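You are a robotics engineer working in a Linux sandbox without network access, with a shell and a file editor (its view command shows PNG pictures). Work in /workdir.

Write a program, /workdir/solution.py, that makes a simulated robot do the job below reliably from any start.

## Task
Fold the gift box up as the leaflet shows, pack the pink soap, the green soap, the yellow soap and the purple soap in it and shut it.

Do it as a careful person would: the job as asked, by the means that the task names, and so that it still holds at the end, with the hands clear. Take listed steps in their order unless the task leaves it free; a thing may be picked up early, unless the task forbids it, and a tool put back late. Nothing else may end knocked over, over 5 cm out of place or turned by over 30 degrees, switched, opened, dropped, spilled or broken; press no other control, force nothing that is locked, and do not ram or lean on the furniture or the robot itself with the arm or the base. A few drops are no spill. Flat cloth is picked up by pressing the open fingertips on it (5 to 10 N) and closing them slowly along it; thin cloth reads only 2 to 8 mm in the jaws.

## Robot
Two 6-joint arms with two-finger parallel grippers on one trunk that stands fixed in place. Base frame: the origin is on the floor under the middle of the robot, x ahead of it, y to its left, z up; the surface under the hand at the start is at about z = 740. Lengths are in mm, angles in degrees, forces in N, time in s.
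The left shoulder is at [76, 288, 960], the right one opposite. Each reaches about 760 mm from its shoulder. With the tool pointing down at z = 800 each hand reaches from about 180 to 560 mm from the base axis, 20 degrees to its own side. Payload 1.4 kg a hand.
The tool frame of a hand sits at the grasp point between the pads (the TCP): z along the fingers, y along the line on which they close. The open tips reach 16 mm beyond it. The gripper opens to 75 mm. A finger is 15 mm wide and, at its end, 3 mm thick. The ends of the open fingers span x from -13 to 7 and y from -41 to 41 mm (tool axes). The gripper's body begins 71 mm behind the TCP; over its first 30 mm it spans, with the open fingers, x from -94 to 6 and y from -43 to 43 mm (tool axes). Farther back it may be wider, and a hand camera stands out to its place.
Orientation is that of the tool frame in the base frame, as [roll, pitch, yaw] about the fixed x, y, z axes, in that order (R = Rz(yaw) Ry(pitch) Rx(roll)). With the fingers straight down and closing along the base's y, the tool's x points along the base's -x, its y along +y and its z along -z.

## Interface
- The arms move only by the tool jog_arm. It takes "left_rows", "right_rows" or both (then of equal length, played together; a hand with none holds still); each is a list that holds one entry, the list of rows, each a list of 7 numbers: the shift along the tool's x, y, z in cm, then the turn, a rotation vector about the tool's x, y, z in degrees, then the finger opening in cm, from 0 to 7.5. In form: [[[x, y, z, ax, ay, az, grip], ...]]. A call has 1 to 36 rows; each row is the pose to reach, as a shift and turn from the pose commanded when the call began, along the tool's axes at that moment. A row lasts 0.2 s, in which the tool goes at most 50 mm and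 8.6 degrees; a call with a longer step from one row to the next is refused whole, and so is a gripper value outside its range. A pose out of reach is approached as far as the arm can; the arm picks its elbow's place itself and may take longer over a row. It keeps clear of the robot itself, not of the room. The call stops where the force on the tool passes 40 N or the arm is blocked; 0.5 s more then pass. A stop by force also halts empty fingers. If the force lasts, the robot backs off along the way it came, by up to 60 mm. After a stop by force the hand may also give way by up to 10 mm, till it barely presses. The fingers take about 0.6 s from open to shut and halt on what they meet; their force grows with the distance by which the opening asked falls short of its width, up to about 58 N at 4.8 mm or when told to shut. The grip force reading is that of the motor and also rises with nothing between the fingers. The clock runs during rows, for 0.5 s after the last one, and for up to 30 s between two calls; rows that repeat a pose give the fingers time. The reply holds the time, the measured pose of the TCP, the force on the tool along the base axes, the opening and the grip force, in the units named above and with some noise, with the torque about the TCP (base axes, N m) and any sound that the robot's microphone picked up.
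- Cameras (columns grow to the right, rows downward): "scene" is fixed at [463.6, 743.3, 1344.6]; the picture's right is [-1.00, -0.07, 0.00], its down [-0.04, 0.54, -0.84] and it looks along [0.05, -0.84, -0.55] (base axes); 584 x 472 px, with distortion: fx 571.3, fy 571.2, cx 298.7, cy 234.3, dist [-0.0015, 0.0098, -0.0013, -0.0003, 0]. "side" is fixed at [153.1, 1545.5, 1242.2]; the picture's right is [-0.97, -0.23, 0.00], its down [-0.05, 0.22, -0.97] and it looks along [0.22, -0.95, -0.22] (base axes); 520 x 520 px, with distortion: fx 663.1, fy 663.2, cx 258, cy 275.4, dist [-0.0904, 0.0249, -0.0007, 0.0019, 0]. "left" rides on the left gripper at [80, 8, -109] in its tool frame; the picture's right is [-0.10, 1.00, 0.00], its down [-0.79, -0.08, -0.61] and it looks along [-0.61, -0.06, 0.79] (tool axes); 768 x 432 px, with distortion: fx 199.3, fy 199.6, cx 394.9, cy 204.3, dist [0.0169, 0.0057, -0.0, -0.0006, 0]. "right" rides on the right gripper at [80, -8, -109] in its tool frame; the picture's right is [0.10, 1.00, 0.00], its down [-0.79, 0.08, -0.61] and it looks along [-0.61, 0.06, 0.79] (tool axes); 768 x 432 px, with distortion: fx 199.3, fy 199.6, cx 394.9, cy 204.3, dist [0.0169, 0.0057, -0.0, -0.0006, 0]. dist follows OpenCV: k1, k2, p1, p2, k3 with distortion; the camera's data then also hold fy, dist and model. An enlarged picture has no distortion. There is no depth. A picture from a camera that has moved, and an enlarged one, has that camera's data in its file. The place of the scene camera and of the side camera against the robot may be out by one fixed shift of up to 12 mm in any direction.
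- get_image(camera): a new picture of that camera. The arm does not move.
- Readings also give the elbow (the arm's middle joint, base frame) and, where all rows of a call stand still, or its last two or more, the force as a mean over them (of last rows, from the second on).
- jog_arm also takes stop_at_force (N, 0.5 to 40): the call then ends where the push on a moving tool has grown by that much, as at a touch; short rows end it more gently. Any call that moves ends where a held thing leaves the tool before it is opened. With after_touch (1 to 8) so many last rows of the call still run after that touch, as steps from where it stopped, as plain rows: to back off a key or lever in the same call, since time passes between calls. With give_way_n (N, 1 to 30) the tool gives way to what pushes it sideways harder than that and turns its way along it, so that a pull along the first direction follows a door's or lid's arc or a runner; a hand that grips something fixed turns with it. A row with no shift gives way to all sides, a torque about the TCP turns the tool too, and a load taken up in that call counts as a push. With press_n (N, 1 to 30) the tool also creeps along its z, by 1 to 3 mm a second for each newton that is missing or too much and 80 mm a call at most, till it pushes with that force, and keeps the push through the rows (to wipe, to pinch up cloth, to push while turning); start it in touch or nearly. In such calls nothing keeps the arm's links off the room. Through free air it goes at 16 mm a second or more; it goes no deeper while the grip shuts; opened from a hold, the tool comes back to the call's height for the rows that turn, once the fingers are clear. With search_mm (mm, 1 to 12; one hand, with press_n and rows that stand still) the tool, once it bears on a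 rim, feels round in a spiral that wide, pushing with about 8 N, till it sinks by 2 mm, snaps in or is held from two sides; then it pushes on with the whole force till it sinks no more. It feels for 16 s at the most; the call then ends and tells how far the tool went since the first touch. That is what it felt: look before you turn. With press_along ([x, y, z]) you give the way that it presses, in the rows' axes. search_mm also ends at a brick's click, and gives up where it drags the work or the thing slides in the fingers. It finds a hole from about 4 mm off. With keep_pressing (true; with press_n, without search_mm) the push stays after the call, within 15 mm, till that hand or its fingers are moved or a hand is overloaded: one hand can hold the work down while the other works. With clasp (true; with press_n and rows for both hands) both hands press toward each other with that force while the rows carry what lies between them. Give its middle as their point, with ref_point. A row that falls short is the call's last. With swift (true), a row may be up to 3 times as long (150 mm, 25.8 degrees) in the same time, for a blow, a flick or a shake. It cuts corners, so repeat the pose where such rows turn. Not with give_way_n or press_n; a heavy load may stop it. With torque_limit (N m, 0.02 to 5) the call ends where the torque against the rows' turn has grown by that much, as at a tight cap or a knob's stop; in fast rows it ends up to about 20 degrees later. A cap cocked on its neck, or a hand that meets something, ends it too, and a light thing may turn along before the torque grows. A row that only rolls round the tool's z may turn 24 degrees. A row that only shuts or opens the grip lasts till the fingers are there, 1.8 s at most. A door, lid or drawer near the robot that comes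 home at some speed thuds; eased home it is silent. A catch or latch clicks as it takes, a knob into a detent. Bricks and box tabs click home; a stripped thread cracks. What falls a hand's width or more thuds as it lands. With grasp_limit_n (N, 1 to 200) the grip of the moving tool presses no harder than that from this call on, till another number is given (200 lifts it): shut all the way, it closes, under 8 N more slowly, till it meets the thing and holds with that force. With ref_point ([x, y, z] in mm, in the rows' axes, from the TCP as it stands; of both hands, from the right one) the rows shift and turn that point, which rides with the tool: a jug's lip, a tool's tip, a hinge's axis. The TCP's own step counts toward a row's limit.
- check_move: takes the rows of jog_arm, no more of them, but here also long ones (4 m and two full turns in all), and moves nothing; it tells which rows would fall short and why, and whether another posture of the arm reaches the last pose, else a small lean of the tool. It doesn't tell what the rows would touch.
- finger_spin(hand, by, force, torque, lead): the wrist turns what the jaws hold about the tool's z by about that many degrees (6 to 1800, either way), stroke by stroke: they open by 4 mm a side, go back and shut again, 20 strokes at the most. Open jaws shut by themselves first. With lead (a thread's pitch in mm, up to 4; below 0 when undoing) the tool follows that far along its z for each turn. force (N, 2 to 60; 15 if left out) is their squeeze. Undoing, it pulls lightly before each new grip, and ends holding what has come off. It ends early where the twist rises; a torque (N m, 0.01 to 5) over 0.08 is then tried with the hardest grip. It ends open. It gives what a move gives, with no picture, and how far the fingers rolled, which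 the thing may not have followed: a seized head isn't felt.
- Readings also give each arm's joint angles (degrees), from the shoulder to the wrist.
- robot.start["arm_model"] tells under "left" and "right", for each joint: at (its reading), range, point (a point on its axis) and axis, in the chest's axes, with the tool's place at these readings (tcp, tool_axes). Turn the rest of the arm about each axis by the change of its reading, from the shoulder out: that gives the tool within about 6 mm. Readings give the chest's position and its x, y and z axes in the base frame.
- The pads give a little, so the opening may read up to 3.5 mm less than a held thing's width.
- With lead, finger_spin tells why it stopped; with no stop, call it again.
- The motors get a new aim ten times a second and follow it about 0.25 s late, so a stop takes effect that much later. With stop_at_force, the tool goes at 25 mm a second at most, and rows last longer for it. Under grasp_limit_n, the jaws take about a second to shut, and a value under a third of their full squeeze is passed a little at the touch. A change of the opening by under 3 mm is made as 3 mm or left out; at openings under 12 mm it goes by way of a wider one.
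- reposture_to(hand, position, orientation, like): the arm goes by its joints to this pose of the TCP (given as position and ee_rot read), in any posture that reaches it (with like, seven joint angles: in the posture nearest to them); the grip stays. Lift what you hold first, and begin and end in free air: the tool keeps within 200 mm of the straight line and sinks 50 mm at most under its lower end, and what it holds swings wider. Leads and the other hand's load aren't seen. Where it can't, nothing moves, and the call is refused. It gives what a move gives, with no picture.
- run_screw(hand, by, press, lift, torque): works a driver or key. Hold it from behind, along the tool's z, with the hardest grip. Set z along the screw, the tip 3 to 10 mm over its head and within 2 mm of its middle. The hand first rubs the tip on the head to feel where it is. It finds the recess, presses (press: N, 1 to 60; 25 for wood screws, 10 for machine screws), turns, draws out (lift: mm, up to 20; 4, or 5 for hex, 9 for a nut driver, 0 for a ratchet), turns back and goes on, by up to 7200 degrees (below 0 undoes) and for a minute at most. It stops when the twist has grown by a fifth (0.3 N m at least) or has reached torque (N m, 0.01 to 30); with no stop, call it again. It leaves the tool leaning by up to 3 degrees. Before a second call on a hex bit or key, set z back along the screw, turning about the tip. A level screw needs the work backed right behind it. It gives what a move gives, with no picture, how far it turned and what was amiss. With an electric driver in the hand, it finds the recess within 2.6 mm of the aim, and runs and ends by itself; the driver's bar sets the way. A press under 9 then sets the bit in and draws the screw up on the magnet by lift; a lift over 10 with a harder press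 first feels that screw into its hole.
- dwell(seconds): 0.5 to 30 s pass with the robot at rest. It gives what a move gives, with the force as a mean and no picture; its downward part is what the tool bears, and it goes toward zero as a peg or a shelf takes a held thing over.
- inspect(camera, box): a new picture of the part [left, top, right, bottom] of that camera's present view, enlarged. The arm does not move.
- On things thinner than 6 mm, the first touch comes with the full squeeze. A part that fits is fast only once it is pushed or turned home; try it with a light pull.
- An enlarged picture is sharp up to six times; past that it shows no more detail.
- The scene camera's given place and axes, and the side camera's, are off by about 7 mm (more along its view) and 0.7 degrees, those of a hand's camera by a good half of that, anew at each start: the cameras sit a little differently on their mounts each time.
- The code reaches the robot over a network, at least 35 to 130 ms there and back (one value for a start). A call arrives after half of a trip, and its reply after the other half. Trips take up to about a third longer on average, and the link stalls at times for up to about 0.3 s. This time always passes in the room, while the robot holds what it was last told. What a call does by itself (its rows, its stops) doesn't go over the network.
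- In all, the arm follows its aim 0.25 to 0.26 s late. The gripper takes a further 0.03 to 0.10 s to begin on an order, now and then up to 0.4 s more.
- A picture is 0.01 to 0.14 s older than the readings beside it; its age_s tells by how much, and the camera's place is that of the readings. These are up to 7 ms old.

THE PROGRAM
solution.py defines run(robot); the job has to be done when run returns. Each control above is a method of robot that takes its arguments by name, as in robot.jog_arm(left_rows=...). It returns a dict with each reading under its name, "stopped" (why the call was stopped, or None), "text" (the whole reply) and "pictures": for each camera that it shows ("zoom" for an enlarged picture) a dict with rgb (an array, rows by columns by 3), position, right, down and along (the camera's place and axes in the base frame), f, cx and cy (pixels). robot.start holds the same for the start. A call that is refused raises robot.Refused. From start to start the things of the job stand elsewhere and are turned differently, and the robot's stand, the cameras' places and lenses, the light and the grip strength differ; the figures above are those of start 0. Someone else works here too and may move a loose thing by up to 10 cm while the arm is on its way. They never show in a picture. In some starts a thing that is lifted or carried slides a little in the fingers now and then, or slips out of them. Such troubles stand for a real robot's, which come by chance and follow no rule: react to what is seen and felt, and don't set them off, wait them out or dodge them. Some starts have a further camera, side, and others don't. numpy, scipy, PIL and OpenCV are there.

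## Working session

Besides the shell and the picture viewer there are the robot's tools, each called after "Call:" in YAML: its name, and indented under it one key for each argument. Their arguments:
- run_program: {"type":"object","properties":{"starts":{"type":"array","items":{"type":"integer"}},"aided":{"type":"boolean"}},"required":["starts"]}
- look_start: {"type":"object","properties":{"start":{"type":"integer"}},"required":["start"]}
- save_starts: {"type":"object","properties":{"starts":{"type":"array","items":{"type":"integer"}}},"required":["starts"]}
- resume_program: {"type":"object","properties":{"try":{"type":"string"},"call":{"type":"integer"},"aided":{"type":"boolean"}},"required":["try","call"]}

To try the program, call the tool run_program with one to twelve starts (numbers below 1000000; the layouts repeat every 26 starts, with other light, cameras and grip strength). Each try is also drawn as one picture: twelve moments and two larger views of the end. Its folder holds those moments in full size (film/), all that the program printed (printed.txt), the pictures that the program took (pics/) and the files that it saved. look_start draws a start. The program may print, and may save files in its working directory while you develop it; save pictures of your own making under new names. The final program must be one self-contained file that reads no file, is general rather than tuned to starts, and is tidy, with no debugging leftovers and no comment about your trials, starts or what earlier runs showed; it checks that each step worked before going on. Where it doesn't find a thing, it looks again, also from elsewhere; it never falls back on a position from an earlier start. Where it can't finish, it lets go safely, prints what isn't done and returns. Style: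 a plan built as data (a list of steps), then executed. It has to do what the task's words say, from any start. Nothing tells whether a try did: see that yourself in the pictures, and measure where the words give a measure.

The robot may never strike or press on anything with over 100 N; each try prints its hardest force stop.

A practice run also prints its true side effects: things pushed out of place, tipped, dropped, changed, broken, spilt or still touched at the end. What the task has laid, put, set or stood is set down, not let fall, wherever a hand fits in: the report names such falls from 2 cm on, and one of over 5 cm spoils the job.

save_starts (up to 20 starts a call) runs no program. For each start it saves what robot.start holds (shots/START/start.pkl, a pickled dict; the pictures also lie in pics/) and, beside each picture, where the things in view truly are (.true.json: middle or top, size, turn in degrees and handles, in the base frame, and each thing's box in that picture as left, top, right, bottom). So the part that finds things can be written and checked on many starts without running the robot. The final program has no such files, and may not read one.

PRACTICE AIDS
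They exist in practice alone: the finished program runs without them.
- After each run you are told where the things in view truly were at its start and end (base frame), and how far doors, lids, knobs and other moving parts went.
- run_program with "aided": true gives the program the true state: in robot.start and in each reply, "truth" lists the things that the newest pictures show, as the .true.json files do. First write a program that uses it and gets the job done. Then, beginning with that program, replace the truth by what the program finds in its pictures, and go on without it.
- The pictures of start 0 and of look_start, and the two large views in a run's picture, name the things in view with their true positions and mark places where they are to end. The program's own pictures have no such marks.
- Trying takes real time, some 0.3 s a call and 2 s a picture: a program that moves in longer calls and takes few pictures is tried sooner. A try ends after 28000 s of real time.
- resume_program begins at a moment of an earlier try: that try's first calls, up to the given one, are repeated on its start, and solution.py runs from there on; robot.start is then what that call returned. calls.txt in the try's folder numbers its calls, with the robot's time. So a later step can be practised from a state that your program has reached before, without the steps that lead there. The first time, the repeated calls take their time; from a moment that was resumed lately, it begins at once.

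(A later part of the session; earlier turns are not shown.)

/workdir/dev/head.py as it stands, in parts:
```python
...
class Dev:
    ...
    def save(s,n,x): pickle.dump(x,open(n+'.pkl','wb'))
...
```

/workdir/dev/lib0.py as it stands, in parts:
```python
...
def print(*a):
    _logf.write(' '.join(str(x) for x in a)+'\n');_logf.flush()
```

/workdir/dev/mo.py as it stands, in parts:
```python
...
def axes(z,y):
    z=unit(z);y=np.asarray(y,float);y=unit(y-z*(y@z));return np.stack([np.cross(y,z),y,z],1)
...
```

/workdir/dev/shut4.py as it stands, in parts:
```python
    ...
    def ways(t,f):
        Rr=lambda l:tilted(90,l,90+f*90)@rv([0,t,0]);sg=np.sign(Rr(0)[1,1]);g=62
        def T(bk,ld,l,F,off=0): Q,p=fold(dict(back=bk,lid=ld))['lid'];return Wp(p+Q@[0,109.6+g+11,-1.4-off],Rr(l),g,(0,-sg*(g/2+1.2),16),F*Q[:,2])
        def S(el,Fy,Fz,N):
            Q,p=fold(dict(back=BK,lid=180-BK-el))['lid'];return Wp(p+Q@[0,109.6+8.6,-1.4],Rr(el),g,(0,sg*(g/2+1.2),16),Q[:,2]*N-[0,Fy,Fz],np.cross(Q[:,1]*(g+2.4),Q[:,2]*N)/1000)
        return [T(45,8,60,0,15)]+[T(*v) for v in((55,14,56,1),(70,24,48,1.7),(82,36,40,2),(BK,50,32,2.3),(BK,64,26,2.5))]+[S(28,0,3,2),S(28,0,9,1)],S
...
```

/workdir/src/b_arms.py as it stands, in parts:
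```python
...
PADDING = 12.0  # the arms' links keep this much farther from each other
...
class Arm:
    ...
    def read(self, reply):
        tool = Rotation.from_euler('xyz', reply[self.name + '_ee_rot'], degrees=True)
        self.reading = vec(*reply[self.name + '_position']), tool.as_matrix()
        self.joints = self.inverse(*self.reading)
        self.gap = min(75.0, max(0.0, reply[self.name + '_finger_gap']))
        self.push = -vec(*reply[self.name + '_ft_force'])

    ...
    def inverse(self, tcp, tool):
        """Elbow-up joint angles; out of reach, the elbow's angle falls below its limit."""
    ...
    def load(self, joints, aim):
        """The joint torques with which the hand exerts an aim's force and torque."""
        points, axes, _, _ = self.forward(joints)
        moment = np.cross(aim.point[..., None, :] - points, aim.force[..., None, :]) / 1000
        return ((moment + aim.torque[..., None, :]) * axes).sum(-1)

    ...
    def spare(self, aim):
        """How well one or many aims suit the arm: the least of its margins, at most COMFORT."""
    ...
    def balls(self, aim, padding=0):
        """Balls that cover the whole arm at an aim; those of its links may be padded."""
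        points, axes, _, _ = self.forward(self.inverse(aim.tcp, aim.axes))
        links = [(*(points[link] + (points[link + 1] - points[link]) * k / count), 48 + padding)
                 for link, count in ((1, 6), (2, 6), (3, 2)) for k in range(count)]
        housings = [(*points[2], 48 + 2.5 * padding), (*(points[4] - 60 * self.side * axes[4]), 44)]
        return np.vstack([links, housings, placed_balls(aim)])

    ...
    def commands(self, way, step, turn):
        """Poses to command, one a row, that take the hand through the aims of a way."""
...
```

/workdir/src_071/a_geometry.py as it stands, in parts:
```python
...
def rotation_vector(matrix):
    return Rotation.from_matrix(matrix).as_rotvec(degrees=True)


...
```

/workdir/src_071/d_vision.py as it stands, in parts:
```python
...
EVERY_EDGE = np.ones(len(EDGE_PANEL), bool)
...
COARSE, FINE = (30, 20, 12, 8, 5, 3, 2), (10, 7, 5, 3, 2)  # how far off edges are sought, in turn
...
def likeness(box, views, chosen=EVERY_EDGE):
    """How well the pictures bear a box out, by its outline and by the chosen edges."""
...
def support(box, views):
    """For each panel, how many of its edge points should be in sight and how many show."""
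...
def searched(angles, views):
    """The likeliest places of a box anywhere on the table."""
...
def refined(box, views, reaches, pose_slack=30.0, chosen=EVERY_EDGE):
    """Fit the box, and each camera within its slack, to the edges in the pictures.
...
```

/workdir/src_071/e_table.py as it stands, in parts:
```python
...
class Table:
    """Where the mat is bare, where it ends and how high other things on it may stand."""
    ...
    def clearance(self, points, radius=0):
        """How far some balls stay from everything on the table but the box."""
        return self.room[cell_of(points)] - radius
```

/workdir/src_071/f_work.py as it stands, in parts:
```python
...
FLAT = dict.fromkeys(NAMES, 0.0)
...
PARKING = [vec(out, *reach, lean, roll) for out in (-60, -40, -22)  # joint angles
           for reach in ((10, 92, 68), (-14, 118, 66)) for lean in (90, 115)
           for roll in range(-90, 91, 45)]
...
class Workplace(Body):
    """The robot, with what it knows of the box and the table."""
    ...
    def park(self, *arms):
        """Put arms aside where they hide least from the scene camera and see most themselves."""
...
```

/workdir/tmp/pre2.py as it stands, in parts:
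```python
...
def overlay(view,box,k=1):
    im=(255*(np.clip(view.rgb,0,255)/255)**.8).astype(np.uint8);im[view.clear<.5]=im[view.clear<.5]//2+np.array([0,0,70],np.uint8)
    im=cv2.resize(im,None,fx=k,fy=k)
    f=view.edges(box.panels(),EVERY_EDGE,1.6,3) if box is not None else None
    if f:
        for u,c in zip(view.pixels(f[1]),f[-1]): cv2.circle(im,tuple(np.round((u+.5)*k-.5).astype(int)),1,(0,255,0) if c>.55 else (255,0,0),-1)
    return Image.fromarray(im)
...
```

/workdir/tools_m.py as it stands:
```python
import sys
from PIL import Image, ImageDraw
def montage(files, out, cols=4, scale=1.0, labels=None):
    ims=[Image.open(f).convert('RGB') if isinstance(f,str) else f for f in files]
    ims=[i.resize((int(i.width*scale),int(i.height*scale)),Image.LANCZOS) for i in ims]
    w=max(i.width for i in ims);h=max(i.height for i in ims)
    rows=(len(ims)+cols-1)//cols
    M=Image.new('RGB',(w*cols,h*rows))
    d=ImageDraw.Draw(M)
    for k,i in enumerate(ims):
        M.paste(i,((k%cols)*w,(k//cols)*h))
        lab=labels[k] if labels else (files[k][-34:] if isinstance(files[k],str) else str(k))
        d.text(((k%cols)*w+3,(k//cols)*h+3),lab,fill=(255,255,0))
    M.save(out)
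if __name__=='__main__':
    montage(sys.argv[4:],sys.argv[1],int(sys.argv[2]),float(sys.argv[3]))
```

View /workdir/runs/071_start106/film.png

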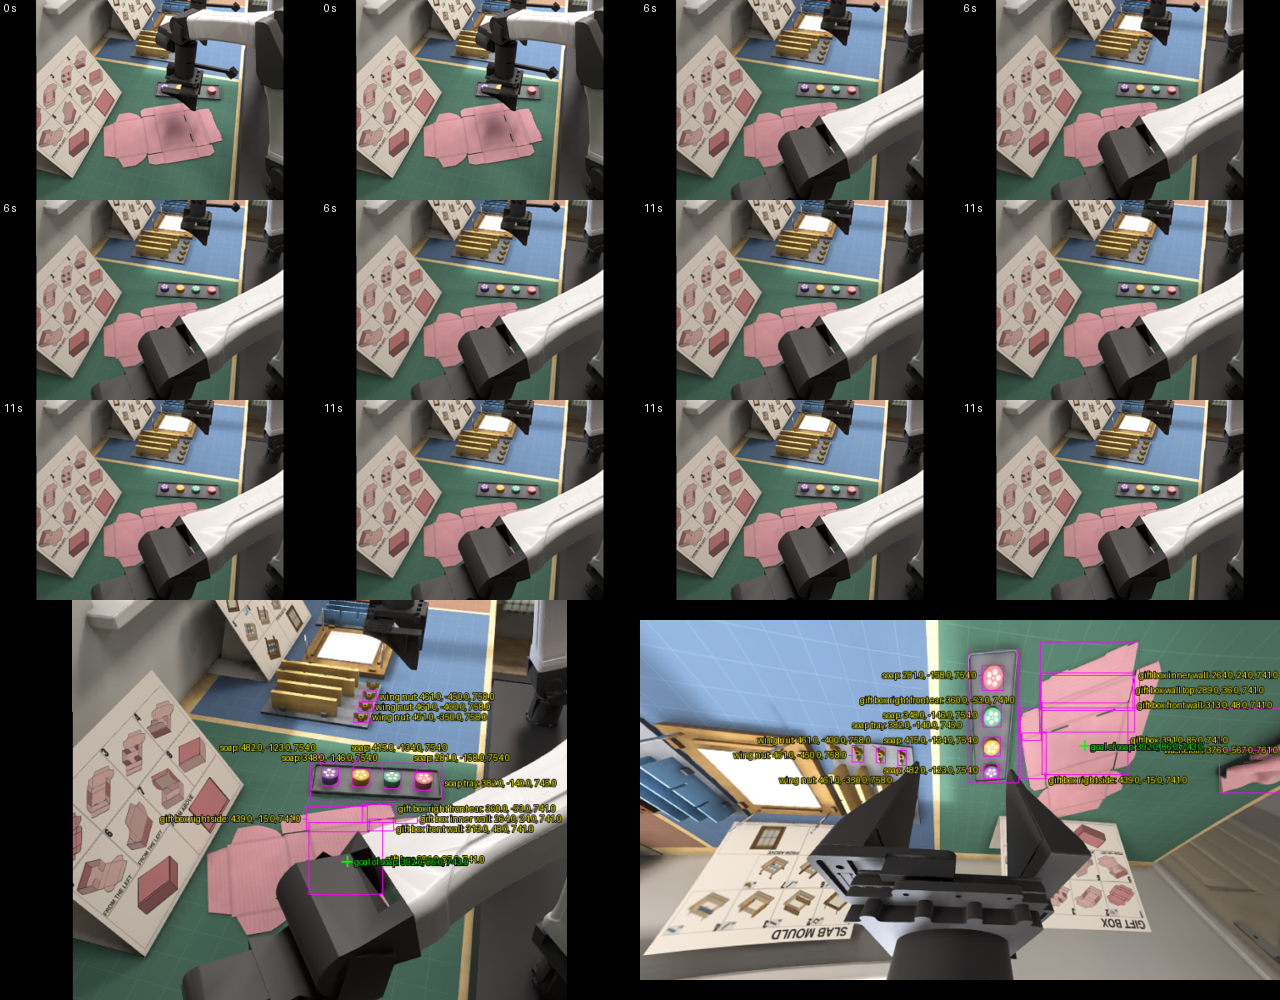

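Call:
save_starts:
  starts: [106,105]

```text
shots/106: start.pkl, pics/000_scene.true.json, pics/000_right.true.json, pics/000_left.true.json, pics/000_side.true.json
shots/105: start.pkl, pics/000_scene.true.json, pics/000_right.true.json, pics/000_left.true.json, pics/000_side.true.json
```

```bash
cd /workdir && python3 - <<'E'
from PIL import Image
import glob
for f in sorted(glob.glob('runs/071_start105/pics/*.png')): print(f[-12:],Image.open(f).size,end='; ')
E
echo; cat > tmp/fin.py <<'E'
# helpers to replay pictures of a final-build run
exec(open('/workdir/tmp/pre2.py').read())
def pic_of(d,n):
    j=json.load(open(f'{d}/pics/{n:03d}_zoom.json'));j['rgb']=np.array(Image.open(f'{d}/pics/{n:03d}_zoom.png').convert('RGB'));return j
class Fake:
    class Refused(Exception): pass
    def __init__(s,start,pics): s.start=start;s.pics=list(pics)
    def inspect(s,camera,box): return {'pictures':{'zoom':s.pics.pop(0)}}
E
cat > tmp/t106.py <<'E'
exec(open('/workdir/tmp/fin.py').read())
import resource
rss=lambda:resource.getrusage(resource.RUSAGE_SELF).ru_maxrss//1024
d='runs/071_start106';st=pickle.load(open('shots/106/start.pkl','rb'));print('rss',rss())
w=Workplace(Fake(st,[pic_of(d,n) for n in (1,2,3)]))
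views=w.views();print('rss',rss())
c=searched(FLAT,views);print([b.pose for b in c[:4]],[round(likeness(b,views,~EVERY_EDGE)) for b in c[:4]])
cams=[(v.eye,v.axes) for v in views]
box,_=refined(c[0],views,COARSE);print(box.pose,[[x.sum() for x in support(box,[v])] for v in views],[ (v.eye-e,rotation_vector(v.axes@a.T)) for v,(e,a) in zip(views,cams)])
montage([overlay(v,box) for v in views],'tmp/o.png',2) if 0 else None
ims=[overlay(v,box) for v in views];W=sum(i.width for i in ims);im=Image.new('RGB',(W,max(i.height for i in ims)));x=0
for i in ims: im.paste(i,(x,0));x+=i.width
im.thumbnail((1900,900));im.save('tmp/o.png')
t=Table(views,box);print('rss',rss())
E
python3 tmp/t106.py
```

```text
000_left.png (768, 432); 00_right.png (768, 432); 00_scene.png (584, 472); 000_side.png (520, 520); 001_zoom.png (584, 475); 002_zoom.png (768, 435); 003_zoom.png (768, 435); 009_zoom.png (768, 435); 011_zoom.png (768, 435); 014_zoom.png (768, 435); 016_zoom.png (768, 435); 019_zoom.png (768, 435); 021_zoom.png (768, 435); 024_zoom.png (768, 435); 026_zoom.png (768, 435); 029_zoom.png (768, 435); 031_zoom.png (768, 435); 034_zoom.png (768, 435); 037_zoom.png (768, 435); 043_zoom.png (768, 435); 045_zoom.png (768, 435); 048_zoom.png (768, 435); 050_zoom.png (768, 435); 053_zoom.png (768, 435); 055_zoom.png (768, 435); 058_zoom.png (768, 435); 060_zoom.png (768, 435); 063_zoom.png (768, 435); 066_zoom.png (768, 435); 068_zoom.png (768, 435); 071_zoom.png (768, 435); 073_zoom.png (584, 475); 075_zoom.png (584, 475); 076_zoom.png (768, 435); 077_zoom.png (768, 435); 
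rss 131
rss 171
[array([390. ,  74. , -63.6]), array([390. ,  74. , -63.6]), array([390. ,  75. , -63.6]), array([390. ,  75. , -63.6])] [2173, 2173, 2172, 2172]
[391.1  76.3 -64.4] [[np.float64(409.0), np.float64(403.0)], [np.float64(327.0), np.float64(265.0)], [np.float64(392.0), np.float64(300.0)]] [(array([-3.9,  4.6, 10. ]), array([-0. , -0.4, -0.5])), (array([  7.9, -11.2,  -9. ]), array([ 2. ,  0.2, -0. ])), (array([ 3.5, -2.6, -2.9]), array([0.8, 0.3, 0.3]))]
rss 285
```

View /workdir/tmp/o.png

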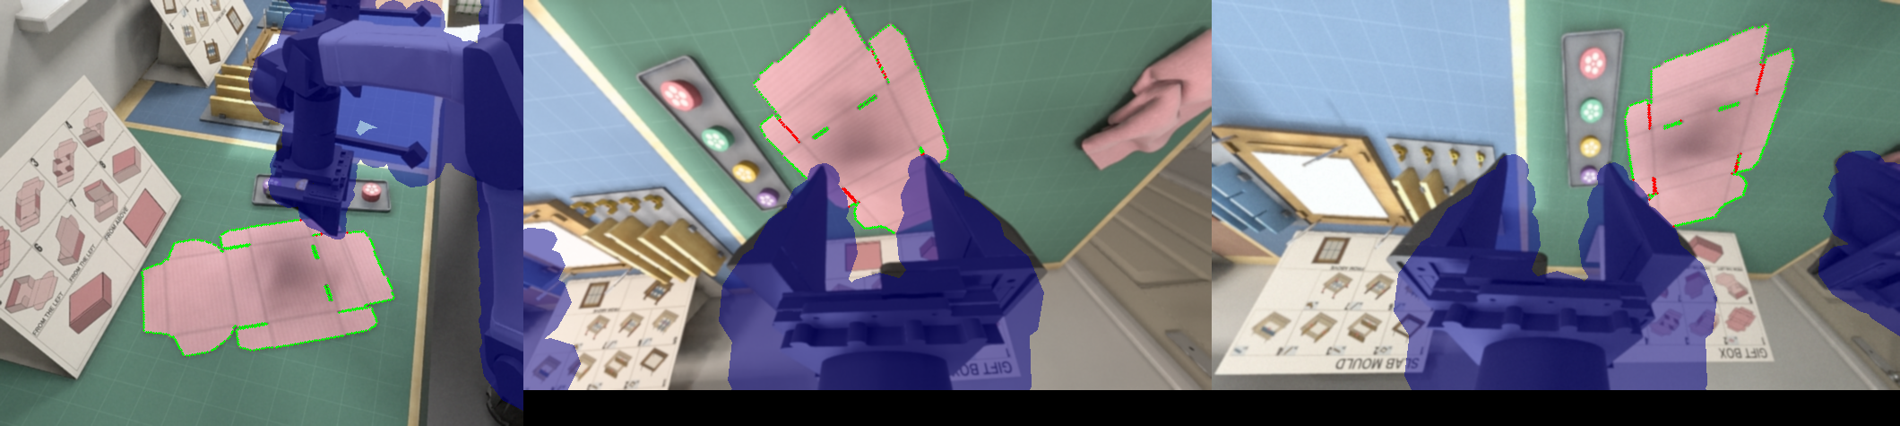

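```bash
cd /workdir && cat >> tmp/t106.py <<'E'
w.box,w.table=box,t
def move(ways,step=12,turn=5,**o):
    for a,wy in ways.items():
        rows=a.commands(wy,step,turn);a.command=rows[-1][:2];a.joints=a.inverse(*a.command);print('moved',a.name,a.joints)
w.move=move
import traceback
for a in w.arms: print(a.name,a.joints,w.clearance(a,a.aim),a.spare(a.aim))
try: w.park(*w.arms)
except Setback: traceback.print_exc()
a=w.arms[1]
for aim in map(a.aim_at,PARKING[::5]):
    b=a.balls(aim,PADDING);print(a.inverse(aim.tcp,aim.axes),round(w.clearance(a,aim)),round(t.clearance(b[:,:3],b[:,3]).min()))
cv2.imwrite('tmp/o.png',cv2.resize(np.clip(t.height,0,255).astype(np.uint8)[::-1,::-1],None,fx=4,fy=4,interpolation=0));print(t.height.max())
E
python3 tmp/t106.py 2>&1 | tail -32
```

```text
Traceback (most recent call last):
  File "/workdir/tmp/t106.py", line 22, in <module>
    try: w.park(*w.arms)
         ~~~~~~^^^^^^^^^
  File "/workdir/src/f_work.py", line 126, in park
    self.travel(arm, max(map(arm.aim_at, PARKING), key=lambda aim: merit(arm, aim)))
    ~~~~~~~~~~~^^^^^^^^^^^^^^^^^^^^^^^^^^^^^^^^^^^^^^^^^^^^^^^^^^^^^^^^^^^^^^^^^^^^^
  File "/workdir/src/f_work.py", line 101, in travel
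    raise Setback(f'the {arm.name} hand has no free way')
Setback: the right hand has no free way
rss 131
rss 171
[array([390. ,  74. , -63.6]), array([390. ,  74. , -63.6]), array([390. ,  75. , -63.6]), array([390. ,  75. , -63.6])] [2173, 2173, 2172, 2172]
[391.1  76.3 -64.4] [[np.float64(409.0), np.float64(403.0)], [np.float64(327.0), np.float64(265.0)], [np.float64(392.0), np.float64(300.0)]] [(array([-3.9,  4.6, 10. ]), array([-0. , -0.4, -0.5])), (array([  7.9, -11.2,  -9. ]), array([ 2. ,  0.2, -0. ])), (array([ 3.5, -2.6, -2.9]), array([0.8, 0.3, 0.3]))]
rss 285
left [32.9 19.5 88.  72.5 90.2 33. ] 112.0 12.0
right [16.  13.4 89.5 77.2 89.7 16.1] 101.82546997070312 10.76976898396157
moved left [-39.9   9.9  92.5  67.6  90.3 -45. ]
[-60.  10.  92.  68.  90. -90.] -273 127
[-60.  10.  92.  68. 115. -90.] -347 127
[-60. -14. 118.  66.  90. -90.] -493 127
[-60. -14. 118.  66. 115. -90.] -567 127
[-40.  10.  92.  68.  90. -90.] 56 56
[-40.  10.  92.  68. 115. -90.] 94 94
[-40. -14. 118.  66.  90. -90.] -146 66
[-40. -14. 118.  66. 115. -90.] -209 103
[-22.  10.  92.  68.  90. -90.] 0 0
[-22.  10.  92.  68. 115. -90.] 16 16
[-22. -14. 118.  66.  90. -90.] 20 20
[-22. -14. 118.  66. 115. -90.] 36 36
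327.8157336281319
```

View /workdir/tmp/o.png

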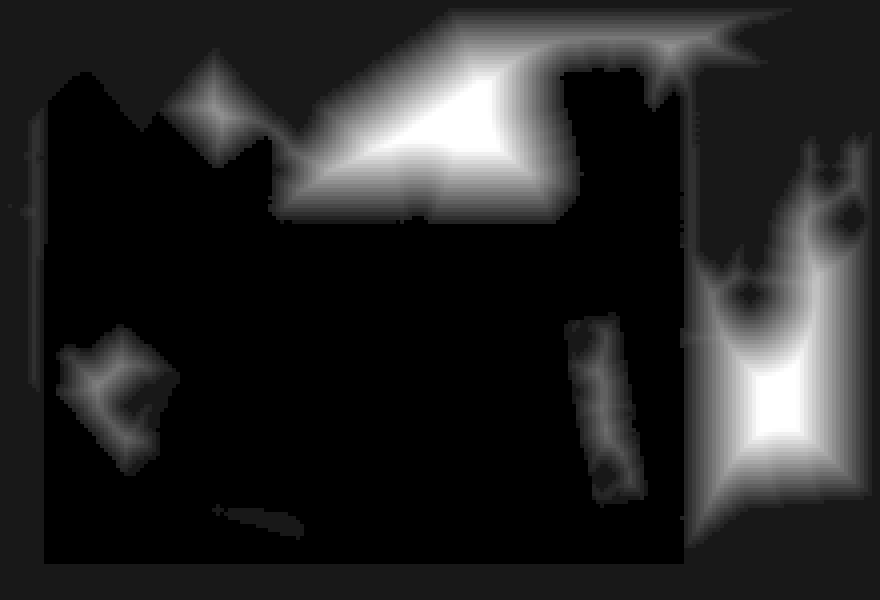

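```bash
cd /workdir && wc -l src/*.py && cat src/e_table.py
```

```text
   141 src/a_geometry.py
   343 src/b_arms.py
   148 src/c_box.py
   301 src/d_vision.py
    44 src/e_soaps.py
    55 src/e_table.py
   328 src/f_work.py
   202 src/g_planner.py
   700 src/h_folding.py
   119 src/i_packing.py
   105 src/z_plan.py
  2486 total


# ---------------------------------------------------------------- the table

CELL = 6.0
MAP_CORNER = vec(100, -560, TABLE)
MAP = MAP_CORNER + CELL * np.dstack([*np.mgrid[:150, :220], np.zeros((150, 220))])


def cell_of(points):
    """Indices of the map's cells, and of their layers if heights are given."""
    count = points.shape[-1]
    index = np.rint((points - MAP_CORNER[:count]) / CELL).astype(int)
    return tuple(np.moveaxis(np.clip(index, 0, [149, 219, 69][:count]), -1, 0))


class Table:
    """Where the mat is bare, where it ends and how high other things on it may stand."""

    def __init__(self, views, box):
        seen, green, bright = np.zeros((3, *MAP.shape[:2]))
        for view in views:
            pixels = view.pixels(MAP)
            shown = view.covers(MAP) & (sample(view.clear, pixels) > 0.99)
            shown &= view.eye[2] - TABLE > 0.35 * norm(MAP - view.eye)
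            red, middle, blue = np.moveaxis(sample(view.rgb, pixels), 2, 0)
            mat = shown & (middle > 1.2 * red + 2) & (middle > blue)
            if mat.any():
                seen += shown
                green += mat
                bright += shown & (red > 1.15 * np.median(middle[mat]))
        under = np.zeros(seen.shape, bool)
        under[cell_of(box.points()[:, :2])] = True
        under = ndimage.binary_dilation(under, iterations=3)
        bare = ndimage.binary_opening(green > 0.3 * seen)
        patches, _ = ndimage.label(bare | under)
        bare &= patches == np.median(patches[under])
        top = np.zeros(seen.shape, np.uint8)
        cv2.fillConvexPoly(top, cv2.convexHull(cv2.findNonZero(bare.astype(np.uint8))), 1)
        self.inland = CELL * (ndimage.distance_transform_edt(top)
                              - ndimage.distance_transform_edt(1 - top)) + 12
        before = (np.cumsum(top, axis=0) < 3) & top.any(0) & (MAP[..., 0] > TRUNK - 12)
        taken = ndimage.binary_opening(~(bare | under | before), border_value=1)
        tall = ndimage.binary_closing(taken & (bright > 0.4 * seen), iterations=2)
        self.height = taken * (24 + 2 * CELL * ndimage.distance_transform_edt(tall))
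        self.room = CELL * ndimage.distance_transform_edt(
            CELL * np.arange(70) >= self.height[..., None]).astype(np.float32)

    def footing(self, points):
        """How far some points lie within the table's edge."""
        return self.inland[cell_of(points[..., :2])]

    def clearance(self, points, radius=0):
        """How far some balls stay from everything on the table but the box."""
        return self.room[cell_of(points)] - radius
```

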